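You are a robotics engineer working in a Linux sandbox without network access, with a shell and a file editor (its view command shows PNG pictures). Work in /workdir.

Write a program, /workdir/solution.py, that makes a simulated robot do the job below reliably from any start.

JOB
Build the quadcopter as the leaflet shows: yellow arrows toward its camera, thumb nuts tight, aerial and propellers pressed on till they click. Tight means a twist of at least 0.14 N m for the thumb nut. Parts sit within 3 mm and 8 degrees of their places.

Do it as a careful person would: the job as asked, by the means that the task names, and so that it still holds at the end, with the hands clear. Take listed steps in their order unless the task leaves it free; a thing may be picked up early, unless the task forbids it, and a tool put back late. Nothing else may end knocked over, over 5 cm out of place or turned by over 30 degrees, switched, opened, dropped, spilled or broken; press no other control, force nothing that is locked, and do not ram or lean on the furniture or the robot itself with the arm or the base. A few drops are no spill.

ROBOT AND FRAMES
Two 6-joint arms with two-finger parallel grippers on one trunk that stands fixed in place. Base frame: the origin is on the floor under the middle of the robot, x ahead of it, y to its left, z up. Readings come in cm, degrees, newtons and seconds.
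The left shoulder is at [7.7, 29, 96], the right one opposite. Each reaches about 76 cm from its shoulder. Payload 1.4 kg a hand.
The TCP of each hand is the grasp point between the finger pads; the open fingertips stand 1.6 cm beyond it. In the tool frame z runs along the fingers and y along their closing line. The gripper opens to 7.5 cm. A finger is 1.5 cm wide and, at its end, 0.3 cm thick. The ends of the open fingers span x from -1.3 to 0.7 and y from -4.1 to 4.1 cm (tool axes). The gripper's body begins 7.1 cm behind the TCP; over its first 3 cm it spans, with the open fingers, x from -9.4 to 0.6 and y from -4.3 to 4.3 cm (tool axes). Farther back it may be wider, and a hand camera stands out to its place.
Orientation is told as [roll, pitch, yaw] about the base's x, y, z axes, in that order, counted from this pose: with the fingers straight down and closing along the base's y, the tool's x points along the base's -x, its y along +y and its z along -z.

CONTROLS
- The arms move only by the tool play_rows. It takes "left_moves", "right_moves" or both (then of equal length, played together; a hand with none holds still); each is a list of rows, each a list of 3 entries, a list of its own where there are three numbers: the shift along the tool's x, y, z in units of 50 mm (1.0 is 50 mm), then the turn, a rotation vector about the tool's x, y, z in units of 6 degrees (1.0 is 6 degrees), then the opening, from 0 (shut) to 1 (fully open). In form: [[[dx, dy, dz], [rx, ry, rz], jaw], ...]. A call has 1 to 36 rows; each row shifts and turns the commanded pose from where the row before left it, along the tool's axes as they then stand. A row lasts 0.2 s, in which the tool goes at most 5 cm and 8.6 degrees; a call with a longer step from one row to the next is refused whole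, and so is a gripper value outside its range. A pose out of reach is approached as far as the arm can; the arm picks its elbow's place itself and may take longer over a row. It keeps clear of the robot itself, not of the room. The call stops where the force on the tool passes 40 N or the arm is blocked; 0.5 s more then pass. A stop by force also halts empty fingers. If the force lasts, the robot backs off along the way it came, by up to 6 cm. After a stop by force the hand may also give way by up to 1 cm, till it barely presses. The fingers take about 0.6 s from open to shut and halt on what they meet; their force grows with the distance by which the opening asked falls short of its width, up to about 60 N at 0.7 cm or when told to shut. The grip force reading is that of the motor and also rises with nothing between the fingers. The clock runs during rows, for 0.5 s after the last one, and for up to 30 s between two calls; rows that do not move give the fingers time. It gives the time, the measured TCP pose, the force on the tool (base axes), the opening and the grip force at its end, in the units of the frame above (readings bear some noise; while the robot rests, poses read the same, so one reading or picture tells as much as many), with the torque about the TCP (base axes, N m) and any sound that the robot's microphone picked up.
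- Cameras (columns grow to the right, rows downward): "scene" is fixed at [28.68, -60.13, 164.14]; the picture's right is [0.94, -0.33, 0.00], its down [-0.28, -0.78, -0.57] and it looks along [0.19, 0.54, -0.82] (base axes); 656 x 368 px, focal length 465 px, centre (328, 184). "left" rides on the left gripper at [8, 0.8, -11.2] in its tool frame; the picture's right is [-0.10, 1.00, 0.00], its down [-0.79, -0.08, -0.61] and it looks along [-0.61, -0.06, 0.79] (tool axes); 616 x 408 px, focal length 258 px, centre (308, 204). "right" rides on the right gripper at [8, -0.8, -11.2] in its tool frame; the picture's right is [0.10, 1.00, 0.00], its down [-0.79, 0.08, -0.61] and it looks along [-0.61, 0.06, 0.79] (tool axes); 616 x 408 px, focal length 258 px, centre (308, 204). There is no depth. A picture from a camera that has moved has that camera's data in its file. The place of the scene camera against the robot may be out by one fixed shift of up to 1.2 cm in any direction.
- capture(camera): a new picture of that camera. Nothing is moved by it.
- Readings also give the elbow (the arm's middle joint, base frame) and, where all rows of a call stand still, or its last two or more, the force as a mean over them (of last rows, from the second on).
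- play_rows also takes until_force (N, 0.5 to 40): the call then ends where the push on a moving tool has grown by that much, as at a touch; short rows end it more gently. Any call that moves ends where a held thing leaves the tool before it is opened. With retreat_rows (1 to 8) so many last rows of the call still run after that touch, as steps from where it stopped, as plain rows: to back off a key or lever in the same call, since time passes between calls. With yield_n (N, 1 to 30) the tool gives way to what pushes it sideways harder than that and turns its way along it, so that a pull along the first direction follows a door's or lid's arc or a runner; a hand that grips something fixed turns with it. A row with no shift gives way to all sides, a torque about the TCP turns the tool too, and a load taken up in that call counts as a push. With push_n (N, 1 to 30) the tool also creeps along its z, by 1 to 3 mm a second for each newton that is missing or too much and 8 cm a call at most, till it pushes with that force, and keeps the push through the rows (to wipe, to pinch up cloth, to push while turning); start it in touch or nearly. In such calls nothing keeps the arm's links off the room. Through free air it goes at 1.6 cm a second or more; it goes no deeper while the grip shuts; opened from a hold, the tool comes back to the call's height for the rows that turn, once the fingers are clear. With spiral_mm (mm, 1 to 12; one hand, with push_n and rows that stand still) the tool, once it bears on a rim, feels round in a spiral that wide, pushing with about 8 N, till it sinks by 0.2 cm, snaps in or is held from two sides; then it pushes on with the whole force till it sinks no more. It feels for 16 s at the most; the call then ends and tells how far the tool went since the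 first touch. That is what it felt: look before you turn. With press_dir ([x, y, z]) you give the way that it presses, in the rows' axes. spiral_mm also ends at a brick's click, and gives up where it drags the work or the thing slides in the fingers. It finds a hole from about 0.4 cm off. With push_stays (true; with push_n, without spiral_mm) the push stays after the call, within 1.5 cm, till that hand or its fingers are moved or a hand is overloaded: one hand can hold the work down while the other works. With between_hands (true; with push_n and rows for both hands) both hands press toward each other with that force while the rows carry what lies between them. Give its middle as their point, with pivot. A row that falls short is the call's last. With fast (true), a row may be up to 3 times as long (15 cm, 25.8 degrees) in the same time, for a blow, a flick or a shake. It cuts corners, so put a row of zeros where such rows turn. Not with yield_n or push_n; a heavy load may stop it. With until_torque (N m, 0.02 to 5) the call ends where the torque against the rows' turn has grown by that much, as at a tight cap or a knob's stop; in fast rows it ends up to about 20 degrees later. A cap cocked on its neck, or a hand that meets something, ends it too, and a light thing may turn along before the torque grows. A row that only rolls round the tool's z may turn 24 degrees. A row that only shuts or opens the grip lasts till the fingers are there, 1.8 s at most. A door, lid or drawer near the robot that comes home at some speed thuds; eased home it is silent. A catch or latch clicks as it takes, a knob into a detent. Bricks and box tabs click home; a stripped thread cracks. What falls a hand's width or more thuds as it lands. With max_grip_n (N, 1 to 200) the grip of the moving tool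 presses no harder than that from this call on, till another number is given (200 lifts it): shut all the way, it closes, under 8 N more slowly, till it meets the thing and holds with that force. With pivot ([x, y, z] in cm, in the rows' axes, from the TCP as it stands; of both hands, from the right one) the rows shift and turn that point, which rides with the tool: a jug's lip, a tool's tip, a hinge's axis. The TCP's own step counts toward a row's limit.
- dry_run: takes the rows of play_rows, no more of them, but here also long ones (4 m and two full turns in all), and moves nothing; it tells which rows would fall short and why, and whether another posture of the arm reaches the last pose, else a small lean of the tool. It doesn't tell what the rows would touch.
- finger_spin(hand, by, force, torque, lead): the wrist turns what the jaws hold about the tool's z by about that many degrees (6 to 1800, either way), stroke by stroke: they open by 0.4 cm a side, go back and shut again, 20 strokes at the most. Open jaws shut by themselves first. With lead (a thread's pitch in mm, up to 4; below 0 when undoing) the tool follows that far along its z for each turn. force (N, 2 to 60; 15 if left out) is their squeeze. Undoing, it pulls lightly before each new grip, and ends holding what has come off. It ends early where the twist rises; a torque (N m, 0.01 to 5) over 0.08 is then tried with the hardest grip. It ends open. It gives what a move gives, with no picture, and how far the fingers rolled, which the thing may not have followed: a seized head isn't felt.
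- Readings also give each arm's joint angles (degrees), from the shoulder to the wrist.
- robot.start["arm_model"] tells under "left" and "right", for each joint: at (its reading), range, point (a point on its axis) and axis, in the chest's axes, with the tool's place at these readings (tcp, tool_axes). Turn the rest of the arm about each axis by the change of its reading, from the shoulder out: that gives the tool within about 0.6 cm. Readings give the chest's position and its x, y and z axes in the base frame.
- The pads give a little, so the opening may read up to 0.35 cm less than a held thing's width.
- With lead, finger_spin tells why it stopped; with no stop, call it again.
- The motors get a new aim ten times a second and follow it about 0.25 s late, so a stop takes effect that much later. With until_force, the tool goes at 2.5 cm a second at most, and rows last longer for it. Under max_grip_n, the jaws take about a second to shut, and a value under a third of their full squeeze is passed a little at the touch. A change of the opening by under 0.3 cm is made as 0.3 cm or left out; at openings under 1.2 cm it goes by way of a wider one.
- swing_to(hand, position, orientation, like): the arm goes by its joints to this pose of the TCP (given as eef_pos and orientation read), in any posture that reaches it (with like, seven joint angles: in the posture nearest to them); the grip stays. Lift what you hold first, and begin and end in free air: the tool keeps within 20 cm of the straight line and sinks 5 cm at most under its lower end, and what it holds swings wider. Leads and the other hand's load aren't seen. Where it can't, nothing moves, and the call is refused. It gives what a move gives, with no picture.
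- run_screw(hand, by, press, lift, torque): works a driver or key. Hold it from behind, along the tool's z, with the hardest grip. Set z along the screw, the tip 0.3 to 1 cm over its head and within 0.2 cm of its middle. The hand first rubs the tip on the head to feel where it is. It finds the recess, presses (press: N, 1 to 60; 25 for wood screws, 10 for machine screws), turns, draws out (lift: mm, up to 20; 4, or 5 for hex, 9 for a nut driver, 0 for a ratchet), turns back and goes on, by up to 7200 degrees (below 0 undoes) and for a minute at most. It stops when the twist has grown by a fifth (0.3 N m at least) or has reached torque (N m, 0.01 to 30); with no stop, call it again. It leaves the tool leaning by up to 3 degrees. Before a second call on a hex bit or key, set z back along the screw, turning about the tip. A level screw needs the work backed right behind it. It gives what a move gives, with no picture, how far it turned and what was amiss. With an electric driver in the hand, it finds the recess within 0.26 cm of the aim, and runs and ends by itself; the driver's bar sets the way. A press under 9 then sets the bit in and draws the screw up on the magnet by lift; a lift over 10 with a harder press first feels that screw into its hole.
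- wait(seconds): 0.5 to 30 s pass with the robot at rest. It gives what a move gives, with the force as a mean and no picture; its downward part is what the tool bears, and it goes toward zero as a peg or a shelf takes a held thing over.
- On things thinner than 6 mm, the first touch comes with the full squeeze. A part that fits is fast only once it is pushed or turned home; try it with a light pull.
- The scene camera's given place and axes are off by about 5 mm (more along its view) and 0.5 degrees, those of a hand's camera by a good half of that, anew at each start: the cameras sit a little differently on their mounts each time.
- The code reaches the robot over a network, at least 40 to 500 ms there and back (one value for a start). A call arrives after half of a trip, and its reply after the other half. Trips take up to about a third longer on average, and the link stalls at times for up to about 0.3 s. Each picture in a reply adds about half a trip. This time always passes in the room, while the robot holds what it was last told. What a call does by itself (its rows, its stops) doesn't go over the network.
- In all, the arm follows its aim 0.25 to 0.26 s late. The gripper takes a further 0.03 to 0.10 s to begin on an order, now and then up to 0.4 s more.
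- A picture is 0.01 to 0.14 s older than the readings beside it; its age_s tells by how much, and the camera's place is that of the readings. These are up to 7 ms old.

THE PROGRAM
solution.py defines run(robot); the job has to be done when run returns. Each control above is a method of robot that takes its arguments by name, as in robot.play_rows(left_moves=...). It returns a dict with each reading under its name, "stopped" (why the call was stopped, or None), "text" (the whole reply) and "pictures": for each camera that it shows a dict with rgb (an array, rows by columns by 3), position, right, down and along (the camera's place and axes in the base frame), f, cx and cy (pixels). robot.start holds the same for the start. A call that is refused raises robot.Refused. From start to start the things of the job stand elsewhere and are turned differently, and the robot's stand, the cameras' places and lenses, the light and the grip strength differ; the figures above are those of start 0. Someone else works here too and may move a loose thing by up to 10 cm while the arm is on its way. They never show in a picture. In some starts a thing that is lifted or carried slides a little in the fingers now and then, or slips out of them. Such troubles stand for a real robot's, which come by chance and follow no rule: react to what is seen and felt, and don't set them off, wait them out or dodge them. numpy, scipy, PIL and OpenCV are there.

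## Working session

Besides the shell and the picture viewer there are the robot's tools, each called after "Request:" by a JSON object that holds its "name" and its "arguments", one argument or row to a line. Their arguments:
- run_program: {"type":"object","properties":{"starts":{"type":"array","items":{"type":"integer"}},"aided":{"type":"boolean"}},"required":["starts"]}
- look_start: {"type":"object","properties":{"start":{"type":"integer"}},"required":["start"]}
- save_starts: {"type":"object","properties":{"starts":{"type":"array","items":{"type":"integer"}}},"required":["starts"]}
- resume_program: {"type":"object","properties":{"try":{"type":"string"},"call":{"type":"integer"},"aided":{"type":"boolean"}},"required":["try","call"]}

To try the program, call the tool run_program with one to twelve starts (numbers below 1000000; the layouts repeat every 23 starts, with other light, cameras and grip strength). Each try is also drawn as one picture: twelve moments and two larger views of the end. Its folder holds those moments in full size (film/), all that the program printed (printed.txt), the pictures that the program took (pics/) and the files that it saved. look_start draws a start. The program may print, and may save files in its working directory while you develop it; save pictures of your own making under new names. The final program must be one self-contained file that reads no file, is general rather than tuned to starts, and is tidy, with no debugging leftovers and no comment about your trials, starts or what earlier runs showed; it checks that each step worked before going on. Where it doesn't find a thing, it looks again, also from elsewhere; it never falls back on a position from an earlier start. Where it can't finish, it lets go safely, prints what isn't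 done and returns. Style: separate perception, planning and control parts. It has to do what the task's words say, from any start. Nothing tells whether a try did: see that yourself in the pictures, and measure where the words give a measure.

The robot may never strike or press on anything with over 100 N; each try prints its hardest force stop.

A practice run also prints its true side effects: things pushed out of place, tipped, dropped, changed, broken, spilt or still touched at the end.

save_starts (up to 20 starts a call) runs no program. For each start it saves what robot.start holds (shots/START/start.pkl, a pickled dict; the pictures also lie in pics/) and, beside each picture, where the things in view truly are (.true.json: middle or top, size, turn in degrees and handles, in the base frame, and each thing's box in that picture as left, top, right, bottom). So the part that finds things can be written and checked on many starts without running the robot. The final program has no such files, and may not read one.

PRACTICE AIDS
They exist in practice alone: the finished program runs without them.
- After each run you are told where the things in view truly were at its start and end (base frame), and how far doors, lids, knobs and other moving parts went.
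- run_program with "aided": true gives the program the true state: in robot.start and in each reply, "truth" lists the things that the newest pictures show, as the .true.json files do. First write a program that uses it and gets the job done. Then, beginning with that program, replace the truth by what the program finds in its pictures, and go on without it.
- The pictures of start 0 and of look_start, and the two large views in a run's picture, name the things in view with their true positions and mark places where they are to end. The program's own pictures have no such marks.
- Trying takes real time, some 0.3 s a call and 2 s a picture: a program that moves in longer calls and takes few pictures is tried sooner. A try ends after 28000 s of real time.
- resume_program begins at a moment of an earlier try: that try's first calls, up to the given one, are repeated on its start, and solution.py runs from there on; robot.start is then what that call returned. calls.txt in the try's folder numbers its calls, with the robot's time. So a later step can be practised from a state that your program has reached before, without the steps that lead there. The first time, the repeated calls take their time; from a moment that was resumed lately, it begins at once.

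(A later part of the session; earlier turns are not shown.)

```bash
cd /workdir && cat src/50_find.py src/55_scene.py
```

```text
# ======================================================================== perception: finding parts

def silhouette(view, bodies, margin=2):
    """A mask of the pixels that these bodies cover, and a margin round them."""
    mask = np.zeros(view.rgb.shape[:2], np.uint8)
    for body in bodies:
        for solid in body.shape.solids:
            pixels, depths = view.project(apply(body.seen_at(view), solid.corners))
            if depths.max() > 1:
                cv2.fillConvexPoly(mask, cv2.convexHull(np.round(pixels).astype(np.int32)), 1)
    return cv2.dilate(mask, np.ones((2 * margin + 1,) * 2, np.uint8)) > 0


def clear_of_hands(view):
    return ~silhouette(view, [body for stance in view.stances.values() for body in hand_bodies(stance)])


def take_mat_colour(view, bare):
    """Sets a view's white balance from points of bare mat; tells if it shows enough of them."""
    pixels, depths = view.project(bare)
    columns, rows = pixels[view.covers(pixels) & (depths > 1) & (norm(bare - view.eye, axis=1) < 50)].astype(int).T
    colours = view.rgb[rows, columns][clear_of_hands(view)[rows, columns]]
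    if len(colours) >= 40:
        view.mat_colour = np.median(colours, axis=0).astype(np.float32)
    return len(colours) >= 40


def grid(xs, ys, zs):
    return np.stack(np.meshgrid(xs, ys, zs, indexing="ij"), -1)


def beyond_mat(mat, points):
    """How far points lie beyond the mat's edge; what lies beyond its near edge counts three times."""
    x, y, _ = apply(inverse(mat.pose), points).T
    return np.maximum(np.maximum(x - mat.shape.high[0], 3 * (mat.shape.low[0] - x)), np.abs(y) - mat.shape.high[1])


class Evidence:
    """For cells of space: in what share of the views each material shows where the cell is.

    The layer of the mixed material holds how much the views count. Wide white fields are left out.
    """
    CELL = 0.4

    def __init__(self, views, low, high):
        self.low = np.array(low, float)
        self.cells = grid(*(np.arange(a, b + 0.01, self.CELL) for a, b in zip(low, high)))
        points = self.cells.reshape(-1, 3)
        self.sums, self.sources = np.zeros((len(points), len(MATERIALS)), np.float32), []
        for view in views:
            layers = cv2.GaussianBlur(shares(view.rgb / view.mat_colour, slice(None)), (5, 5), 0.9)
            layers[..., MIXED] = 1
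            layers = (layers * 255 * clear_of_hands(view)[..., None]).astype(np.uint8).reshape(-1, len(MATERIALS))
            pixels, depths = view.project(points)
            rows = np.flatnonzero(view.covers(pixels, 0) & (depths > 3)).astype(np.int32)
            pixels = np.round(pixels[rows]).astype(np.int32) @ np.array([1, view.size[0]], np.int32)
            weights = ((25 / np.maximum(norm(points[rows] - view.eye, axis=1), 15)) ** 2 / 255).astype(np.float32)[:, None]
            self.sums[rows] += layers[pixels] * weights
            self.sources.append((view, layers, rows, pixels, weights))
        self._share_out()

    def _share_out(self):
        self.shares = (self.sums / (self.sums[:, MIXED:] + 0.15)).T.reshape(-1, *self.cells.shape[:3]).copy()
        self.shares[WHITE] = ndimage.white_tophat(self.shares[WHITE], (13, 13, 1))

    def at(self, points, materials):
        places = (points - self.low) / self.CELL
        layers = np.broadcast_to(materials, places.shape[:-1])
        return ndimage.map_coordinates(self.shares, [layers, *np.moveaxis(places, -1, 0)], order=1, mode="nearest")

    def explain(self, *bodies):
        """Takes out of the evidence the pixels that known bodies cover."""
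        for view, layers, rows, pixels, weights in self.sources:
            covered = silhouette(view, bodies, 1).ravel()
            hit = np.flatnonzero(covered[pixels])
            self.sums[rows[hit]] -= layers[pixels[hit]] * weights[hit]
            layers[covered] = 0
        self._share_out()

    def suggest(self, kind, count, mat, lifts):
        """The likeliest poses of a kind of part, best first."""
        template = template_of(kind)
        poses = np.array([at for rest in kind.rests for at in self._proposals(template, rest, mat, lifts)])
        if not len(poses):
            return []
        poses = first = self._distinct(kind, poses, self.rate(template, poses), count, 0.7, 20)
        random, middle = np.random.default_rng(0), shift(*kind.shape.middle)
        for size in np.geomspace(0.4, 0.08, 12):
            steps = random.normal(size=(24, 6)) * size * np.r_[[1] * 3, [1 / max(kind.shape.radius, 4)] * 3]
            steps[0] = 0
            trials = poses[:, None] @ middle @ pose(Rotation.from_rotvec(steps[:, 3:]).as_matrix(), steps[:, :3]) @ inverse(middle)
            scores = self.rate(template, trials.reshape(-1, 4, 4)).reshape(len(poses), -1)
            scores -= 2 / kind.shape.radius * angle_between(trials[..., 2, :3], first[:, None, 2, :3]) ** 2
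            poses = trials[np.arange(len(poses)), scores.argmax(1)]
        return self._distinct(kind, poses, scores.max(1), count, 0.4, 10)

    @staticmethod
    def _distinct(kind, poses, scores, count, distance, degrees):
        """The best poses, of which none are alike and only a few stand for the same place."""
        kept = []
        for at in poses[np.argsort(-scores)]:
            crowd = [other for other in kept if abs(at[2, 2] - other[2, 2]) < 0.5 and kind.alike(at, other, 0.7 * kind.shape.radius, 181)]
            if len(crowd) < 1 + kind.shape.radius and not any(kind.alike(at, other, distance, degrees) for other in crowd):
                kept.append(at)
            if len(kept) == count:
                break
        return np.array(kept)

    def _proposals(self, template, rest, mat, lifts):
        """For each bearing of a part that lies so, the places where the cells have its materials."""
        kind, size = template.kind, np.array(self.shares.shape[1:])
        points, materials, weights, anchor, mark = template.upper_side(rest)
        seeds = self.cells[:, :, 0][self.shares[mark].max(-1) > 0.25] * [1, 1, 0]
        seeds = seeds[beyond_mat(mat, seeds) < (1 if mark == WHITE else 5)]
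        upright = kind.is_round and abs(rest[2, 2]) > 0.99
        bearings = np.linspace(0, 2 * np.pi, 1 if upright else round(12 + 4 * kind.shape.radius), endpoint=False)
        strides = np.array([size[1] * size[2], size[2], 1])
        for lift in lifts if len(seeds) else []:
            places = seeds[self.at(seeds + (anchor[2] + lift) * Z, mark) > 0.2]
            starts = np.round((places - self.low * [1, 1, 0]) / self.CELL).astype(int) @ strides
            for at in shift(z=lift) @ turn(Z, bearings) @ shift(*-anchor[:2]) if len(places) else []:
                steps = np.round((apply(at, points) - self.low * Z) / self.CELL).astype(int)
                steps[:, 2] = np.clip(steps[:, 2], 0, size[2] - 1)
                scores = self.shares.take(starts[:, None] + (steps @ strides + materials * size.prod()), mode="clip") @ weights
                for _ in range(12 if upright else 6):
                    if scores.max() > 0.2:
                        yield moved(at @ rest, places[scores.argmax()])
                        scores[norm(places - places[scores.argmax()], axis=1) < 2] = 0

    def rate(self, template, poses):
        """How much more of each of a part's materials the views show on it than round it, at these poses."""
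        middles, points = apply(poses, template.kind.shape.middle), apply(poses, template.points).astype(np.float32)
        shown, counted = np.zeros((2, len(poses), 2, len(template.weights)), np.float32)
        for view, layers, *_ in self.sources:
            (pixels, depths), distances = view.project(middles), norm(middles - view.eye, axis=1)
            rows = np.flatnonzero(view.covers(pixels, -10) & (depths > 3) & (distances < 48))
            towards = ((view.eye - middles[rows])[:, None] @ poses[rows, :3, :3])[:, 0]
            roles = template.roles[np.argmax(towards @ template.DIRECTIONS.T, 1)]
            pixels = view.project(points[rows])[0] + 0.5
            weights = roles * (view.covers(pixels, 0) * (25 / distances[rows, None]) ** 2 / 255)[:, None].astype(np.float32)
            cells = (pixels.astype(np.int32) @ np.array([1, view.size[0]], np.int32)) * len(MATERIALS)
            shown[rows] += (weights * layers.take(cells + template.materials, mode="clip")[:, None]) @ template.groups
            counted[rows] += (weights * layers.take(cells + MIXED, mode="clip")[:, None]) @ template.groups
        on, off = np.moveaxis(shown / (counted + 4), 1, 0)
        sunk = np.maximum(TABLE_TOP - apply(poses, template.kind.shape.corners[::3])[..., 2].min(1), 0)
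        return (on - off) @ template.weights - 0.2 * sunk


class Template:
    """Points on and round the faces of each of a part's materials.

    The roles tell, for each direction of view, which of them show that material and which don't.
    """
    DIRECTIONS = unit(np.random.default_rng(0).normal(size=(240, 3)))

    def __init__(self, kind):
        shape, random = kind.shape, np.random.default_rng(0)
        self.kind, self.skin = kind, shape.materials[shape.skin_faces]
        self.skin[np.bincount(self.skin)[self.skin] < 10] = MIXED
        own, areas = np.unique(self.skin[self.skin != MIXED], return_counts=True)
        self.weights = areas ** 0.3 / np.sum(areas ** 0.3)
        self.materials = np.repeat(own, (40 + 160 * self.weights).astype(int))
        self.points = np.array([random.choice(shape.skin_points[self.skin == material]) for material in self.materials])
        self.points[::2] += 0.7 * unit(random.normal(size=self.points[::2].shape))
        self.groups = (self.materials[:, None] == own).astype(np.float32)
        rays = np.repeat(-self.DIRECTIONS, len(self.points), 0)
        faces = shape.cast(np.tile(self.points, (len(self.DIRECTIONS), 1)) - 30 * rays, rays)[1]
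        met = np.where(faces < 0, MAT, shape.materials[faces]).reshape(len(self.DIRECTIONS), -1)
        self.roles = np.stack([met == self.materials, (met != self.materials) & (met != MIXED)], 1)

    def upper_side(self, rest):
        """Points in the faces that show as the part lies so, with their materials and weights, and the
        middle and the material of the most telling ones."""
        shape = self.kind.shape
        normals = shape.normals[shape.skin_faces]
        rows = np.flatnonzero((normals @ rest[2, :3] > -0.3) & (self.skin != MIXED))
        groups = {material: rows[self.skin[rows] == material] for material in np.unique(self.skin[rows])}
        rows = np.concatenate([group[::1 + len(group) // 40] for group in groups.values()])
        points, materials = apply(rest, shape.skin_points[rows] - 0.1 * normals[rows]), self.skin[rows]
        weights = np.bincount(materials)[materials] ** -1.0
        mark = YELLOW if YELLOW in groups else self.kind.colour
        telling = points[materials == mark]
        return points, materials, weights / weights.sum(), telling[norm(telling - telling.mean(0), axis=1).argmin()], mark


template_of = functools.cache(Template)


def shown_skin(stage, body, count=150):
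    """Pixels and materials of points on a body's faces that a view shows, and their share of those facing it."""
    view, shape, at = stage.view, body.shape, body.seen_at(stage.view)
    towards = unit(apply(inverse(at), view.eye) - shape.skin_points)
    rows = np.flatnonzero(np.sum(towards * shape.normals[shape.skin_faces], 1) > 0.2)
    rows = rows[::1 + len(rows) // count]
    points = apply(at, shape.skin_points[rows])
    pixels, depths = view.project(points)
    shown = view.covers(pixels) & (depths > 3)
    if shown.any():
        shown[shown] = stage.cast(pixels[shown])[0] > norm(points[shown] - view.eye, axis=1) - 0.2
    return pixels[shown], shape.materials[shape.skin_faces[rows[shown]]], shown.mean()


def views_of(body, views, bodies, count):
    """The views that show the body best."""
    merits = []
    for view in views:
        middle = apply(body.seen_at(view), body.shape.middle)
        pixel, depth = view.project(middle)
        near = depth > 3 and view.covers(pixel, -view.focal * body.shape.radius / depth)
        merits.append(shown_skin(Stage(view, bodies), body, 30)[2] / norm(middle - view.eye) if near else 0)
    return [views[k] for k in np.argsort(merits)[::-1][:count] if merits[k] > 0.25 * max(merits)]


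def agreement(body, views, bodies):
    """How well the colours and the edges in the views bear the body out, from 0 to 1."""
    colours, materials, edges = [], [], []
    for view in views:
        stage = Stage(view, bodies)
        pixels, own, _ = shown_skin(stage, body)
        outline = Outline(stage, body, 2)
        if len(pixels) and len(outline.rows):
            colours.append(shares(view.colours(pixels[None])[0], own))
            materials.append(own)
            edges.append(outline.misses(0.8)[2][outline.clear])
    if not colours:
        return 0.0
    colours, materials, edges = map(np.concatenate, (colours, materials, edges))
    known = materials != MIXED
    if not known.any() or not len(edges):
        return 0.0
    return float(np.average(colours[known], weights=np.bincount(materials)[materials[known]] ** -0.4) * edges.mean())


def clash(a, b):
    """Whether two bodies claim the same space. A part may rest on a holder, or be put over its pin."""
    if norm(a.middle - b.middle) > a.shape.radius + b.shape.radius:
        return False
    depths = [one.shape.depth(apply(inverse(one.pose) @ other.pose, other.shape.cloud)) for one, other in ((b, a), (a, b))]
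    return max(np.mean(d > -0.1) for d in (depths if b.kind else depths[:1])) > 0.2


def find(kind, wanted, evidence, views, bodies, lifts=(-0.5, 0, 0.4, 0.8)):
    """Up to so many parts of a kind that the views show besides the known bodies, with their agreement."""
    tried, found = [], []
    for at in evidence.suggest(kind, 16 + 4 * wanted, bodies[0], lifts):
        body = Body(kind.shape, at, kind=kind)
        sure = [other for score, other in found if score > 0.28]
        if len(sure) == wanted:
            break
        if any(clash(body, other) for other in sure):
            continue
        best = views_of(body, views, bodies + [body], 6)
        Fit(best, bodies + [body], Unknowns({body: body.belief(0.5, 10)}, [], [])).run(round(5 + kind.shape.radius), 8, 5, 3)
        if apply(body.pose, kind.shape.corners)[:, 2].min() > TABLE_TOP - 0.4:
            tried.append((agreement(body, best, bodies + [body]), body))
        found = []
        for score, body in sorted(tried, key=lambda item: -item[0]):
            if score > 0.15 and not any(clash(body, other) for other in bodies[1:] + [other for _, other in found]):
                found.append((score, body))
    found = found[:wanted]
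    find.rest = [round(s, 2) for s, b in sorted(tried, key=lambda item: -item[0]) if not any(clash(b, o) for _, o in found)][:2]
    return found


def find_mat(views):
    """The mat, as the oblong of its size that holds the most of the colour at the middle of the table."""
    middle = grid(np.arange(42, 70.0), np.arange(-30, 31.0), [MAT_TOP]).reshape(-1, 3)
    evidence = Evidence([view for view in views if take_mat_colour(view, middle)], (26, -66, MAT_TOP), (88, 66, MAT_TOP))
    field, found = evidence.shares[MAT, :, :, 0] + 2 * evidence.shares[WOOD, :, :, 0], []
    for bearing in rad(np.arange(-20, 21, 1.0)):
        corners = apply(turn(Z, bearing), MAT_SHAPE.corners)[:, 1::-1] / Evidence.CELL + 120
        oblong = cv2.fillConvexPoly(np.zeros((241, 241), np.float32), cv2.convexHull(np.round(corners).astype(np.int32)), 1)
        held = cv2.filter2D(field - 0.3, -1, oblong / oblong.sum(), borderType=cv2.BORDER_CONSTANT)
        found.append((held.max(), bearing, evidence.cells.reshape(-1, 3)[held.argmax()]))
    _, bearing, centre = max(found, key=lambda item: item[0])
    return Body(MAT_SHAPE, moved(turn(Z, bearing), centre))


class Scene:
    """What the pictures have shown: the mat and its holders, the drone so far, and the loose and carried parts."""

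    def __init__(self, views, chains):
        self.chains = list(chains.values())
        calibrate_on_features(views, chains)
        self.mat, self.holders, self.built, self.loose, self.carried = find_mat(views), [], [], [], []
        self.bare = grid(np.arange(-16, 17.0), np.arange(-41, 42.0), [0]).reshape(-1, 3)
        self.mat_colours = {}
        self.balance(views)
        Fit(views, self.bodies, Unknowns({self.mat: self.mat.belief(1.5, 2)}, [], [])).run(30, 24, 14, 8)
        self.calibrate(views, 8, 4)
        self.holders = [Body(shape, self.mat.pose @ at) for shape, at in HOLDERS]
        evidence = self.evidence(views)
        self.built = [body for _, body in find(BASE, 1, evidence, views, self.bodies, lifts=[0])]
        evidence.explain(*self.built)
        self.find_missing(evidence, views)
        self.calibrate(views, 4, 3)
        for base in self.built:
            base.pose = shift(*base.pose[:3, 3]) @ turn(Z, heading(base.pose[:3, 0]))

    @property
    def bodies(self):
        return [self.mat, *self.holders, *self.built, *self.loose, *self.carried]

    def missing(self, kind):
        return kind.count - sum(body.kind is kind for body in self.bodies)

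    def balance(self, views):
        """Sets the white balance of views; one that shows too little of the mat gets that of its camera's last."""
        for view in views:
            if take_mat_colour(view, apply(self.mat.pose, self.bare)):
                self.mat_colours[view.side] = view.mat_colour
            view.mat_colour = self.mat_colours.get(view.side, view.mat_colour)

    def calibrate(self, views, *reaches):
        """Fits the arms' calibration and all bodies at once, with the mat level at its height."""
        level = shift(*self.mat.pose[:2, 3], MAT_TOP) @ turn(Z, heading(self.mat.pose[:3, 0]))
        beliefs = {body: body.belief(0.5, 10) for body in self.bodies}
        beliefs[self.mat] = level, np.diag(np.array([3, 3, 0.005, 1e-4, 1e-4, 0.1]) ** -2)
        Fit(views, self.bodies, Unknowns(beliefs, [view.stance for view in views], self.chains)).run(*reaches)

    def evidence(self, views):
        """What the views show on and round the mat, besides the bodies that are known."""
        corners = apply(self.mat.pose, self.mat.shape.corners)
        evidence = Evidence(views, (*corners.min(0)[:2] - [4, 8], MAT_TOP - 0.2), (*corners.max(0)[:2] + 8, MAT_TOP + 4.6))
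        evidence.explain(*self.bodies[1:])
        return evidence

    def find_missing(self, evidence, views):
        for kind in filter(self.missing, LOOSE_KINDS):
            for _, body in find(kind, self.missing(kind), evidence, views, self.bodies):
                self.loose.append(body)
                evidence.explain(body)

    def search(self, views):
        """Forgets the loose parts that these views don't bear out, and looks for all that are missing."""
        for part in list(self.loose):
            best = views_of(part, views, self.bodies, 4)
            if best and self.refit(part, best, 0.3) < 0.12:
                self.loose.remove(part)
        self.find_missing(self.evidence(views), views)

    def refit(self, part, views, spread):
        """Fits a lying part that is about so far from where it is believed to be; tells how well it agrees."""
        belief = part.belief((spread, spread, 0.1), (3, 3, 40 * spread / part.shape.radius))
        Fit(views, self.bodies, Unknowns({part: belief}, [], [])).run(round(4 + 25 * spread), 7, 4)
        return agreement(part, views, self.bodies)

    def measure(self, beliefs, views, *reaches):
        """Fits parts together with the stances of the arms, by the drone as it stands; tells how well each agrees."""
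        stances = [stance for view in views for stance in view.stances.values()]
        Fit(views, self.bodies, Unknowns(beliefs, stances, []), self.built).run(*reaches)
        return [agreement(part, views, self.bodies) for part in beliefs]
```

```bash
cd /workdir && sed -n 1,260p src/60_plan.py
```

```text
# =================================================================================== planning: room

def tool_pose(position, bearing, lean, spin=0.0):
    """The fingers lean from straight down toward a bearing, and are then spun about their own axis."""
    return moved(turn(Z, bearing) @ turn(Y, -np.asarray(lean)) @ pose(FINGERS_DOWN) @ turn(Z, spin), position)


def thinned(points, spacing):
    return points[np.unique(np.round(points / spacing), axis=0, return_index=True)[1]]


CAMERA = box((-1.5, 1.5), (-2.2, 2.2), (-2.6, 0.2), "dark").placed(shift(8, 0, -11.2) @ turn(Y, rad(-37.7)))
HAND = Shape([*PALM.solids, CAMERA, box((-2, 8.5), (-0.8, 0.8), (-13.3, -11.7), "dark"),
              rod(3.6, (-20, -13), "dark", at=(-4.4, 0), sides=8)], spacing=0.5)


def hand_clouds():
    """Points on the fingertips, the fingers and the rest of the hand, each with the side that it opens to."""
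    finger = FINGERS[0]
    tip = finger.cloud[finger.cloud[:, 2] > -0.9]
    tip = np.vstack([finger.solids[0].corners, thinned(tip[tip[:, 2] < 1.2], 0.55), [(0, 0, 1.55), (0, 0.22, 1.55)]])
    shank = thinned(finger.cloud[finger.cloud[:, 2] < -1.2], 1.2)
    rest = np.vstack([CAMERA.corners, thinned(HAND.cloud, 2.2)])
    pairs = [np.vstack([np.c_[points * [1, side, 1], np.full(len(points), side / 2)] for side in (1, -1)]) for points in (tip, shank)]
    return *pairs, np.c_[rest, np.zeros(len(rest))]


FINGERTIPS, SHANKS, HAND_BULK = hand_clouds()
# What stands round the mat, in its axes: the table, the leaflet behind the mat, and room for other things.
SURROUNDINGS = Shape([box((-21.5, 40), (-60, 60), (-1, TABLE_TOP - MAT_TOP), "white"), box((29, 40), (-60, 60), (0, 30), "white"),
                      Solid([(x, y, z) for x, z in ((21.5, 0), (40, 0), (29, 28), (40, 28)) for y in (-20, 20)], "white"),
                      *(box((-21, 40), (56 * side, 60 * side), (0, 10), "white") for side in (1, -1))], spacing=20)


class Relief:
    """The heights of bodies on a grid, once for each of three margins round them."""
    CELL, MARGINS, LOW, SIZE = 0.1, (1, 4, 10), np.array([15, -80]), (950, 1600)

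    def __init__(self, bodies):
        self.heights = np.zeros((len(self.MARGINS), *self.SIZE), np.float32)
        for body in bodies:
            (i, j), patch = self._patch(body.shape, body.pose.tobytes())
            field = self.heights[:, i:i + patch.shape[1], j:j + patch.shape[2]]
            np.maximum(field, patch[:, :field.shape[1], :field.shape[2]], out=field)

    @classmethod
    @functools.lru_cache(200)
    def _patch(cls, shape, packed_pose):
        """The first cell and the heights of the piece of the grid that one body covers."""
        at = moved(np.frombuffer(packed_pose).reshape(4, 4), np.r_[-cls.LOW, 0])
        cells = apply(at, shape.corners)[:, :2] / cls.CELL
        first = np.maximum(cells.min(0) - max(cls.MARGINS) - 1, 0).astype(int)
        heights = np.zeros(np.maximum(cells.max(0) + max(cls.MARGINS) + 2 - first, 1).astype(int), np.float32)
        normals = shape.normals @ at[:3, :3].T
        planes = np.split(np.c_[normals, shape.levels + normals @ at[:3, 3]], shape.starts[1:])
        for solid, own in zip(shape.solids, planes):
            corners, own = apply(at, solid.corners), own[own[:, 2] > 0.15]
            outline = cv2.convexHull(np.round(8 * (corners[:, :2] / cls.CELL - first - 0.5))[:, ::-1].astype(np.int32))
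            i, j = np.nonzero(cv2.fillConvexPoly(np.zeros(heights.shape, np.uint8), outline, 1, shift=3))
            tops = (own[:, 3] - (np.c_[i, j] + first + 0.5) * cls.CELL @ own[:, :2].T) / own[:, 2]
            heights[i, j] = np.maximum(heights[i, j], tops.min(1, initial=corners[:, 2].max()))
        discs = [cv2.getStructuringElement(cv2.MORPH_ELLIPSE, (2 * margin + 1,) * 2) for margin in cls.MARGINS]
        return first, np.array([cv2.dilate(heights, disc) for disc in discs])

    def gaps(self, poses, points, margins, widths=0.0):
        """For each margin and pose, the least height of the points over the relief.

        A fourth column of the points tells what share of the width they move along y.
        """
        points = np.c_[points[:, :3], np.ones(len(points)), points[:, 3:].sum(1)].T.astype(np.float32)
        rows = np.concatenate([poses[:, :3], poses[:, :3, 1:2] * np.reshape(widths, (-1, 1, 1))], 2).astype(np.float32)
        rows[:, :2, 3] -= self.LOW
        rows[:, :2] /= self.CELL
        gaps = np.zeros((len(margins), len(poses)))
        for first in range(0, len(poses), 1000):
            x, y, z = np.swapaxes(rows[first:first + 1000], 0, 1) @ points
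            cells = x.astype(np.int32) * self.SIZE[1] + y.astype(np.int32)
            gaps[:, first:first + 1000] = [(z - self.heights[k].take(cells, mode="clip")).min(1) for k in margins]
        return gaps

    def hand_cost(self, tools, widths, openings):
        """How tight it is for a hand to come straight down to these poses and shut; infinite where it would touch."""
        costs, rows = np.zeros(len(tools)), np.arange(len(tools))
        checks = [(FINGERTIPS, openings, (0, 1, 2), 0.12, 0.4), (HAND_BULK, openings, (2,), 0.4, 2),
                  (SHANKS, openings, (1, 2), 0.2, 0.6), (FINGERTIPS, widths, (0,), 0.12, 0.13)]
        for cloud, apart, margins, least, ample in checks:
            gaps = self.gaps(tools[rows], cloud, margins, apart[rows])
            costs[rows] += np.where(gaps[0] < least, np.inf, 0.5 * np.clip((ample - gaps) / (ample - least), 0, 1).sum(0))
            rows = rows[np.isfinite(costs[rows])]
        return costs

    def part_cost(self, kind, poses):
        """Infinite where a part that comes straight down to these poses would be too near to something."""
        return np.where(self.gaps(poses, kind.shape.cloud, [1])[0] > -0.1, 0, np.inf)


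def reach_cost(chain, tools, rise=3.0):
    """How near to the arm's limits it is to be at these poses, and so far over them."""
    room = chain.room(tools)
    rows = room > 0.2
    room[rows] = np.minimum(room[rows], chain.room(moved(tools[rows], rise * Z)) + 0.2)
    return np.where(room > 0.2, 0.35 * np.maximum(3 - room, 0), np.inf)


# ================================================================================== planning: grips

# A way to hold a part: the tool's pose and the point between the pads in the part's axes, the width
# there, the cost, and what it adds to the cost to fit the part with this grip.
Grip = collections.namedtuple("Grip", "pose site width cost fitting")
LEANS = [-45, -40, -30, -20, -10, 0, 10, 20, 30, 35, 40, 45, 50, 55, 60]


def handle(site, bearings, width, depths, leans=LEANS, cost=0.0, fitting=0.0, axes=np.eye(4)):
    """Grips on a site of a part, from bearings and with leans in degrees, and with the fingertips so far past it."""
    return [Grip(moved(axes @ tool_pose((0, 0, 0), rad(bearing), rad(lean)), site) @ shift(0.38 * max(depth, 0), 0, depth - 1.55),
                 site, width, cost + 1.2 * (max(depths) - depth), fitting + 0.3 * ((lean - 15) / 25) ** 2)
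            for bearing in bearings for lean in leans for depth in depths]


def end_handle(site, width, depths, cost, pitch=0.0):
    """Grips that shut along a part's z, or so far off it, while it lies on its side."""
    return [grip for side in (1, -1) for grip in handle(site, (0, 180), width, depths, LEANS, cost, np.inf, turn(X, pitch + side * np.pi / 2))]


def handles_of(kind):
    along, across, all_round, over = (0, 180), (90, 270), range(0, 360, 30), range(-140, 141, 5)
    if kind in (ORANGE_ARM, BLUE_ARM):
        return [*(grip for x, fitting in ((2.4, 0), (3.6, 0.4), (6.0, 2.5)) for grip in handle((x, 0, 0.45), along, 1.56, (0.45, 1.0), fitting=fitting)),
                *handle((-1, 0, 0.6), along, 1.62, (0.1, 0.4), cost=2, fitting=np.inf),
                *handle((MOTOR_OUT, 0, 1.75), all_round, 2.72, [0.2], LEANS[3:], 0.7, np.inf),
                *handle((MOTOR_OUT, 0, 1.9), across, 2.72, (0.4, 0.9), over[::2], 1, np.inf),
                *handle((MOTOR_OUT, 0, -0.9), across, 1.55, [0.4], range(-180, 180, 10), 1, np.inf)]
    if kind is POWER_BOARD:
        return [grip for bearing, width in zip(range(0, 360, 90), (3.22, 3.36) * 2) for back, cost in ((0, 0), (1.1, 0.7))
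                for grip in handle(apply(turn(Z, rad(bearing)), (-back, 0, 1.05)), [bearing], width, (-0.1, 0.15, 0.5), cost=cost)]
    if kind is DECK:
        return [*(grip for x in (0, -1.5, 1.5) for grip in handle((x, 0, 1.15), along, 3.0, (0, 0.25, 0.55), cost=0.5 * abs(x))),
                *handle((0, 0, 1.15), across, 5.0, (0, 0.25, 0.55), cost=0.3),
                *handle((-SOCKET_BACK, 0, 2.45), all_round, 1.52, (-0.1, 0.35), LEANS[5:], 0.8, 1.5)]
    if kind is SPACER:
        return handle((0, 0, 1.5), [0], 1.27, (0.2, 0.5, 0.8), over)
    if kind is NUT:
        return handle((0, 0, 0.8), [0], 2.1, (0, 0.2, 0.45), over)
    if kind is AERIAL:
        return [*handle((0, 0, 5.85), [0], 3.8, (0.5, 1.0, 1.4), over), *handle((0, 0, 1.45), [0], 1.24, (-0.1, 0.3), over, 1, np.inf),
                *handle((0, 0, 3.2), [0], 0.6, [0.4], over, 1.2, np.inf), *end_handle((0, 1.2, 6.03), 1.49, (0.1, 0.5), 1.2)]
    return [*handle((0, 0, 0.85), along, 1.57, (0.1, 0.3, 0.55)),
            *handle((0, 0, 1.35), across, 1.57, (-0.2, 0, 0.2, 0.4), range(-100, 101, 5), 0.5, 2.5),
            *end_handle((0, 0, 1), 2.0, (-0.1, 0.3), 1),
            *(grip for side in (1, -1) for grip in end_handle((2.6 * side, 0, 0.54), 0.2, (-0.1, 0.3), 2.5, side * BLADE_PITCH[kind.name]))]


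# Rows of grips that can be used: the gripped part's pose, the grip's number, and the hand's pose, width and opening.
Options = collections.namedtuple("Options", "poses grips tools widths openings costs")


class Grips:
    """The ways of holding one kind of part. Its twins are the turns that leave it as it is."""
    PLAY, LEAST_PLAY = 0.45, 0.25
    PLAY_COSTS = {LEAST_PLAY: 2.0, 0.5: 0.6, 0.85: 0.0, 1.4: 0.0}

    def __init__(self, kind):
        self.kind = kind
        self.poses, self.sites, self.widths, self.costs, self.fitting = map(np.array, zip(*handles_of(kind)))
        spins = turn(Z, rad(np.arange(0, 360, 15.0)))
        self.twins = (kind.symmetries[:, None] @ spins).reshape(-1, 4, 4) if kind.is_round else kind.symmetries

    def at(self, poses, costs=0.0, play=PLAY):
        """The grips from above on the part at each of these poses."""
        tools = poses[:, None] @ self.poses
        turns, grips = np.nonzero((tools[..., 2, 2] < -0.4) & (np.abs(tools[..., 2, 1]) < 0.6))
        costs = np.broadcast_to(costs, len(poses))[turns] + self.costs[grips]
        return Options(poses[turns], grips, tools[turns, grips], self.widths[grips], self.widths[grips] + 2 * play, costs)

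    def loosely(self, at):
        """The grips on a part that lies so, with those that turn it a little as the fingers shut on it."""
        exact, rows = self.at(at @ self.twins), []
        sites, closing = apply(exact.poses, self.sites[exact.grips, None])[:, 0], exact.tools[:, :3, 1]
        slopes = np.arcsin(closing[:, 2])
        for levelling, twist, play in itertools.product((0, 1), rad([0, 12, -12, 24, -24, 33, -33]), self.PLAY_COSTS):
            needed = (np.abs(slopes) > 0.04 * levelling - 1e-6) & (np.abs(slopes) < 0.5 + (1 - levelling)) & (play < 1 + 3 * abs(twist))
            step = turn(Z, twist, sites) @ turn(unit(np.cross(closing, Z)), -levelling * slopes, sites)
            costs = exact.costs + 4 * (abs(twist) + levelling * np.abs(slopes)) + self.PLAY_COSTS[play]
            option = Options(step @ exact.poses, exact.grips, step @ exact.tools, exact.widths, exact.widths + 2 * play, costs)
            rows.append([column[needed & (option.openings < 7.4)] for column in option])
        return Options(*map(np.concatenate, zip(*rows)))

    def lapsing(self, at):
        """The grips that leave a part so, with those from which it still has to tip back to its rest."""
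        tilts = rad([0, 10, -10, 20, -20] if self.kind in PROPELLERS and at[2, 2] > 0.9 else [0])
        poses = at @ self.twins[:, None] @ shift(z=0.85 * np.abs(np.sin(tilts))) @ turn(X, tilts)
        return self.at(poses.reshape(-1, 4, 4), np.tile(3 * np.abs(tilts), len(self.twins)))

    def usable(self, found, at, relief):
        """Those options in which the open hand gets past the relief, and past the part itself as it lies."""
        costs = found.costs + 3 * np.abs(found.tools[:, 2, 1])
        own = Relief([Body(self.kind.shape, at)])
        near, farther = own.gaps(found.tools, FINGERTIPS, (0, 1), found.openings)
        costs = np.where((near > 0.1) & (np.abs(found.tools[:, 2, 1]) < 0.45), costs + 0.6 * (farther < 0.1) + 2 * np.maximum(0.3 - near, 0), np.inf)
        rows = np.flatnonzero(np.isfinite(costs))
        costs[rows] += relief.hand_cost(found.tools[rows], found.widths[rows], found.openings[rows])
        rows = np.flatnonzero(np.isfinite(costs))
        costs[rows[own.gaps(found.tools[rows], SHANKS, [0], found.openings[rows])[0] < 0.1]] = np.inf
        return Options(*(column[np.isfinite(costs)] for column in found._replace(costs=costs)))


grips_of = functools.cache(Grips)


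# ================================================================================== planning: moves

# Where a part is taken up: its pose as the shut fingers have it, and how far they must open before.
Taking = collections.namedtuple("Taking", "part pose opening")
# Where a part is let go: at its slot, or at a spot where it will come to this rest.
Leaving = collections.namedtuple("Leaving", "pose slot rest")
# One pick and place. The grip is the tool's pose in the part's axes.
Move = collections.namedtuple("Move", "side grip width taking leaving cost")


class Table:
    """For each hand and grip, the cheapest way to take up or to leave a part."""

    def __init__(self, kind):
        self.costs = np.full((len(SIDES), len(grips_of(kind).poses)), np.inf)
        self.ways = np.empty(self.costs.shape, object)

    def offer(self, hand, grips, costs, way):
        """Takes in rows of grips and costs; way gives what is to be kept for a row."""
        order = np.argsort(costs)
        for row in order[np.unique(grips[order], return_index=True)[1]]:
            if costs[row] < self.costs[hand, grips[row]]:
                self.costs[hand, grips[row]], self.ways[hand, grips[row]] = costs[row], way(row)


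class Planner:
    """Finds the next move on a part's way to its slot, by free spots on the mat if need be.

    Ghosts are bodies that aren't there yet, but that a move should allow for.
    """
    MOVE_COST, CLEARING_COST = 3.0, 8.0

    def __init__(self, scene):
        self.scene, self.random, self.within_reach = scene, np.random.default_rng(0), set()

    def fixed_relief(self, ghosts=()):
        scene = self.scene
        return Relief([scene.mat, Body(SURROUNDINGS, scene.mat.pose), *scene.holders, *scene.built, *ghosts])

    def loose_relief(self, *left_out):
        return Relief([body for body in self.scene.loose if body not in left_out])

    def next_move(self, steps):
        """The next move for these open slots of each step, or None if there is no way."""
        for part in self.scene.loose:
            if part not in self.within_reach:
                self.within_reach.add(part)
                move = self._shut_in(part, steps) and self._parking(part, steps, [])
                if move:
```

```bash
cd /workdir && sed -n 261,500p src/60_plan.py
```

```text
                    self.within_reach.remove(part)
                    return move
        farthest = max(slot.goal[0, 3] for slot in steps[0])
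        for slots in ([slot for slot in steps[0] if slot.goal[0, 3] > farthest - 3], steps[0]):
            for kind in dict.fromkeys(slot.kind for slot in slots):
                takings = self._takings([part for part in self.scene.loose if part.kind is kind], kind, self.fixed_relief())
                leavings = self._fittings([slot for slot in slots if slot.kind is kind], [])
                if (takings.costs + leavings.costs).min() > takings.costs.min() + leavings.costs.min() + self.MOVE_COST:
                    self._add_spots(kind, leavings, leavings, [])
                move = self._cleared(self._best(kind, takings, leavings), steps, [])
                if move:
                    return move
        return None

    def _ghosts(self, kind, steps):
        """The parts that will have been fitted when it is the turn of this kind."""
        before = itertools.takewhile(lambda slots: all(slot.kind is not kind for slot in slots), steps)
        return [Body(slot.kind.shape, slot.goal) for slots in before for slot in slots]

    def _shut_in(self, part, steps):
        """Whether a part will be hard to get at once those before it are fitted."""
        ghosts = self._ghosts(part.kind, steps)
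        now, then = (self._takings([part], part.kind, self.fixed_relief(more), Relief([])).costs.min() for more in ([], ghosts))
        return then > now + self.MOVE_COST

    def _parking(self, part, steps, waiting):
        """A move that puts a part where it is out of the way of the drone and of the waiting moves."""
        kind, ghosts = part.kind, self._ghosts(part.kind, steps)
        slots = [slot for slots in steps for slot in slots if slot.kind is kind]
        keep_clear = [Body(slot.kind.shape, slot.goal) for slot in steps[0]]
        for move in waiting:
            for at in (move.taking.pose, move.leaving.pose):
                keep_clear += [Body(shape, at @ move.grip) for shape in (HAND, *FINGERS)] + [Body(move.taking.part.shape, at)]
        spots = Table(kind)
        self._add_spots(kind, self._fittings(slots, ghosts), spots, ghosts, keep_clear)
        return self._cleared(self._best(kind, self._takings([part], kind, self.fixed_relief()), spots), steps, waiting)

    def _cleared(self, move, steps, waiting):
        """The move itself, or the one that takes away a loose part that is in its way."""
        if move is None:
            return None
        part = move.taking.part
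        poses = np.array([move.taking.pose, move.leaving.pose])
        widths, openings = np.full(2, move.width), np.array([move.taking.opening, move.width + 2 * Grips.LEAST_PLAY])
        for other in self.scene.loose:
            if other is not part and norm(poses[:, :3, 3] - other.middle, axis=1).min() < 28:
                relief = Relief([other])
                if np.isinf(relief.hand_cost(poses @ move.grip, widths, openings).sum() + relief.part_cost(part.kind, poses[1:])[0]):
                    waits = len(waiting) > 2 or any(other is earlier.taking.part for earlier in waiting)
                    return None if waits else self._parking(other, steps, waiting + [move])
        return move

    def _takings(self, parts, kind, fixed, loose=None):
        table, grips = Table(kind), grips_of(kind)
        for part in parts:
            found = grips.usable(grips.loosely(part.pose), part.pose, fixed)
            crowding = (loose or self.loose_relief(part)).hand_cost(found.tools, found.widths, found.openings)
            costs = found.costs + np.minimum(crowding, self.CLEARING_COST) + part.failures * self.random.uniform(0, 2, len(crowding))
            for hand, chain in enumerate(self.scene.chains):
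                table.offer(hand, found.grips, costs + reach_cost(chain, found.tools),
                            lambda row: Taking(part, found.poses[row], found.openings[row]))
        return table

    def _fittings(self, slots, ghosts):
        kind = slots[0].kind
        table, grips, fixed, loose = Table(kind), grips_of(kind), self.fixed_relief(ghosts), self.loose_relief()
        spins = rad(np.arange(0, 360, 15.0) if kind.is_round or kind in PROPELLERS else np.zeros(1))
        for slot in slots:
            askew = (kind in PROPELLERS) * 1.0 * (np.abs(np.sin(spins)) > 0.1)
            at = slot.goal
            found = grips.usable(grips.at(at @ turn(Z, spins), askew, Grips.LEAST_PLAY), at, fixed)
            crowding = loose.hand_cost(found.tools, found.widths, found.openings)
            costs = found.costs + np.minimum(crowding, self.CLEARING_COST) + grips.fitting[found.grips]
            for hand, chain in enumerate(self.scene.chains):
                table.offer(hand, found.grips, costs + reach_cost(chain, found.tools, slot.entry + 1.2),
                            lambda row: Leaving(found.poses[row], slot, None))
        return table

    def _add_spots(self, kind, goals, spots, ghosts, keep_clear=()):
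        """Offers to the table of spots those from which further moves lead to the goals."""
        scene, layers = self.scene, []
        relief = self.fixed_relief([*ghosts, *scene.loose])
        crowded = Relief([*scene.holders, *scene.built, *scene.loose, *ghosts, *keep_clear])
        for rest in kind.rests[:kind.rests_on_mat]:
            steps = self._free_places(kind, rest, crowded)[:80 if kind.is_round else 300]
            if len(steps):
                taking = self._spot_table(kind, True, rest, steps, relief)
                alike = kind not in PROPELLERS or rest[2, 2] < 0.9
                layers.append((rest, steps, taking[0], *(taking if alike else self._spot_table(kind, False, rest, steps, relief))))
        for rest, steps, taking, leaving, poses in layers * 4:
            onward = (taking + np.minimum(goals.costs, spots.costs)).min((1, 2)) + self.MOVE_COST + 1.5 * (rest[2, 2] < 0.9)
            totals = leaving + onward[:, None, None]
            for hand, (best, costs) in enumerate(zip(totals.argmin(0), totals.min(0))):
                spots.offer(hand, np.arange(len(best)), costs, lambda row: Leaving(poses(best[row], hand, row), None, steps[best[row]] @ rest))

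    def _free_places(self, kind, rest, relief):
        """Random shifts and turns that bring a part from its rest to where it lies free on the mat."""
        places = apply(self.scene.mat.pose, self.random.uniform([-17, -40, 0], [12, 40, 0], (3000, 3)))
        steps = shift(*places.T[:2]) @ turn(Z, self.random.uniform(-np.pi, np.pi, len(places)))
        corners = apply(steps @ rest, kind.shape.corners[::4])
        steps = steps[beyond_mat(self.scene.mat, corners.reshape(-1, 3)).reshape(len(steps), -1).max(1) < -1]
        return steps[relief.gaps(moved(steps @ rest, -MAT_TOP / 2 * Z), thinned(kind.shape.cloud, 0.8), [2])[0] > 0]

    def _spot_table(self, kind, taking, rest, steps, relief):
        """The cost for each spot, hand and grip, and a function that gives the pose of the part gripped so."""
        grips, middle = grips_of(kind), shift(*self.scene.mat.pose[:2, 3])
        at = middle @ rest
        found = grips.usable(grips.at(at @ grips.twins) if taking else grips.lapsing(at), at, Relief([self.scene.mat]))
        steps = steps @ inverse(middle)
        tools = steps[:, None] @ found.tools
        reach = np.array([reach_cost(chain, tools.reshape(-1, 4, 4)).reshape(tools.shape[:2]) for chain in self.scene.chains])
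        spots, rows = np.nonzero(np.isfinite(reach).any(0))
        room = relief.hand_cost(tools[spots, rows], found.widths[rows], found.openings[rows]) + found.costs[rows]
        table = np.full((len(steps), len(SIDES), len(grips.poses)), np.inf)
        chosen = np.zeros(table.shape, int)
        for hand, costs in enumerate(room + reach[:, spots, rows]):
            order = np.argsort(-costs)
            cells = spots[order], hand, found.grips[rows[order]]
            table[cells], chosen[cells] = costs[order], rows[order]
        return table, lambda spot, hand, grip: steps[spot] @ found.poses[chosen[spot, hand, grip]]

    @staticmethod
    def _best(kind, takings, leavings):
        totals, grips = takings.costs + leavings.costs, grips_of(kind)
        best = hand, grip = np.unravel_index(totals.argmin(), totals.shape)
        if np.isfinite(totals[best]):
            return Move(SIDES[hand], grips.poses[grip], grips.widths[grip], takings.ways[best], leavings.ways[best], totals[best])
        return None


# ================================================================================= planning: routes

# Balls round the hand and the wrist: x, y, z and radius in the tool's axes.
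HAND_BALLS = np.array([(0, 0, 0, 1.9), (-1, 2.5, -1, 2.7), (-1, -2.5, -1, 2.7), (-3, 0, -4.5, 5.2), (-4.4, 0, -8, 6),
                       (-4.4, 0, -13, 4), (-4.4, 0, -17, 5), (8.6, 0, -12, 2.7), (3.5, 0, -12.5, 2.2)])
FOREARM_RADIUS, ARMS_APART = 4.5, 2.5
# Left hand's stations for the survey: x, y, z, and bearing, lean and spin in degrees.
SURVEY = [(60, 40, 92, -30, 30, 45), (54, 48, 88, -30, 15, 45), (48, 48, 88, 0, 0, 90), (36, 48, 88, -30, 30, 0),
          (42, 32, 88, 30, 15, -45), (60, 32, 92, 30, 30, 0), (54, 24, 92, 0, 15, 0), (42, 24, 88, 0, -10, 0),
          (36, 0, 92, 0, 15, 0), (48, 0, 92, -30, 15, 90), (54, 8, 92, -30, 15, 90), (60, 24, 92, -30, 15, 90)]


def survey_stations(side):
    """The right hand goes round the mirrored stations half a round later, which keeps the hands apart."""
    stations = np.array(SURVEY, float)
    if side == "right":
        stations = np.roll(stations * [1, -1, 1, -1, 1, -1], len(stations) // 2, axis=0)
    return tool_pose(stations[:, :3], *rad(stations[:, 3:].T))


def home_pose(chain):
    return tool_pose((44, 40 * chain.sign, 96), 0, rad(15))


def aside_pose(chain):
    return tool_pose((30, 48 * chain.sign, 100), 0, rad(15))


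def paced(route, speed=1.0):
    """Thins a dense route out to one pose a row, easing in and out."""
    shifts = norm(np.diff(route[:, :3, 3], axis=0), axis=1) / 4.0
    turns = norm(rotvec(inverse(route[:-1]) @ route[1:]), axis=1) / rad(8)
    effort = np.r_[0, np.cumsum(np.maximum(shifts, turns))] / speed
    count = math.ceil(effort[-1] + 1.9)
    rates = np.minimum(np.minimum(np.arange(1, count + 1) * 0.35, (np.arange(count, 0, -1) - 0.6) * 0.35), 1)
    return route[np.minimum(np.searchsorted(effort, np.cumsum(rates) / rates.sum() * effort[-1]), len(route) - 1)]


def route_between(chain, start, goal, relief, load):
    """Rows of poses from start to goal: straight up, over the relief by even turns of the joints, straight down.

    The load holds the points of what is carried, in the tool's axes.
    """
    points = np.vstack([FINGERTIPS, SHANKS, HAND_BULK, np.c_[load, np.zeros(len(load))]])
    for level in np.arange(min(start[2, 3], goal[2, 3]), MAT_TOP + 30, 1.5):
        ends = np.array([moved(at, max(level - at[2, 3], 0) * Z) for at in (start, goal)])
        swing = chain.true_tool(np.linspace(*chain.joints_for(chain.reachable(ends)), 120))
        away = np.minimum(*(norm(swing[:, :3, 3] - at[:3, 3], axis=1) + 5 * angle_between(swing[:, :3, 0], at[:3, 0]) for at in ends))
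        gaps = np.minimum(*(relief.gaps(swing, points, [2], width)[0] for width in (0, 7.5)))
        if np.all(gaps > np.minimum(1 + 0.5 * away, 3)):
            break
    rise, descent = chain.reachable(blend(start, ends[0], 40)), chain.reachable(blend(ends[1], goal, 40))
    return paced(np.concatenate([[start], rise, swing[1:-1], descent]))


def arm_balls(chain, tools):
    """Balls round the forearm and the hand for each of these poses."""
    points = apply(chain.placement(), chain.forward(chain.joints_for(tools))[1])
    forearm = points[:, 2:3] + np.linspace(0, 1, 5)[:, None] * (points[:, 3:4] - points[:, 2:3])
    return np.concatenate([apply(tools, HAND_BALLS[:, :3]), forearm], 1), np.r_[HAND_BALLS[:, 3], [FOREARM_RADIUS] * 5]


def arm_gaps(chain, tools, other_chain, other_tools):
    """The gap between the two arms for each pair of their poses."""
    (a, radii), (b, other_radii) = arm_balls(chain, tools), arm_balls(other_chain, other_tools)
    distances = cdist(a.reshape(-1, 3), b.reshape(-1, 3)).reshape(*a.shape[:2], *b.shape[:2])
    return (distances - radii[:, None, None] - other_radii).min((1, 3))


def staggered(chains, routes):
    """The two routes with one of them delayed as little as keeps the arms apart, or None if nothing does."""
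    gaps = arm_gaps(chains[0], routes[0], chains[1], routes[1])
    clear = ndimage.minimum_filter(gaps, 3, mode="nearest") >= min(ARMS_APART, gaps[0, 0] - 0.7, gaps[-1, -1] - 0.7)
    lengths = np.array(gaps.shape)
    delays = [np.array([max(-k, 0), max(k, 0)]) for k in range(-lengths[1] - 1, lengths[0] + 2)]
    for delay in sorted(delays, key=lambda delay: ((lengths + delay).max(), delay.sum())):
        rows = np.clip(np.arange((lengths + delay).max())[:, None] - delay, 0, lengths - 1)
        if clear[rows[:, 0], rows[:, 1]].all():
            return [route[own] for route, own in zip(routes, rows.T)]
    return None


def watch_pose(chain, present, point, other_chain, other_tools, other_width, relief, built):
    """A pose from which an idle hand's camera sees a point well, and from the side of the other hand's view."""
    random, count = np.random.default_rng(0), 5000
    bearings = heading(point - chain.foot) + random.uniform(-1.3, 1.3, count)
    lenses = tool_pose((0, 0, 0), bearings, random.uniform(-0.2, 0.9, count), random.uniform(-1.5, 1.5, count)) @ chain.mount
    sights = (lenses[:, :3, :3] @ unit(random.uniform([-0.75, -0.5, 1], [0.75, -0.22, 1], (count, 3)))[..., None])[..., 0]
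    distances = random.uniform(15, 30, count)
    lenses[:, :3, 3] = point - distances[:, None] * sights
    tools, own_sight = lenses @ inverse(chain.mount), unit(point - (other_tools[0] @ other_chain.mount)[:3, 3])
    sideways = unit(np.cross(own_sight, Z))
    merits = np.abs(sights @ sideways) + 0.3 * (1 + sights[:, 2]) - distances / 25 - norm(tools[:, :3, 3] - present[:3, 3], axis=1) / 150
    rows = np.flatnonzero((chain.room(tools) > 2) & (sights[:, 2] < -0.2) & (sights[:, 2] > -0.8))
    rows = rows[relief.gaps(tools[rows], np.vstack([FINGERTIPS, HAND_BULK]), [2], 7.5)[0] > 3]
    rows = rows[arm_gaps(chain, tools[rows], other_chain, other_tools).min(1) > ARMS_APART + 1.5] if len(rows) else rows
    if not len(rows):
        return None
    marks = point + np.array([(0.7 * a, 0.7 * b, z) for a, b in CORNERS for z in (0, 1)] + [(0, 0, 0.2)] * 4)
    eyes = np.repeat(lenses[rows, :3, 3], len(marks), 0)
    towards = np.tile(marks, (len(rows), 1)) - eyes
    hidden = np.zeros(len(eyes), bool)
    fingers = [Body(shape, other_tools[0] @ shift(y=side * other_width / 2)) for shape, side in zip(FINGERS, (1, -1))]
    for body in [Body(HAND, other_tools[0]), *fingers, *built]:
        hidden |= body.shape.cast(apply(inverse(body.pose), eyes), unit(towards) @ body.pose[:3, :3])[0] < norm(towards, axis=1) - 0.9
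    return tools[rows[np.argmax(merits[rows] - 2 * hidden.reshape(len(rows), -1).mean(1))]]
```

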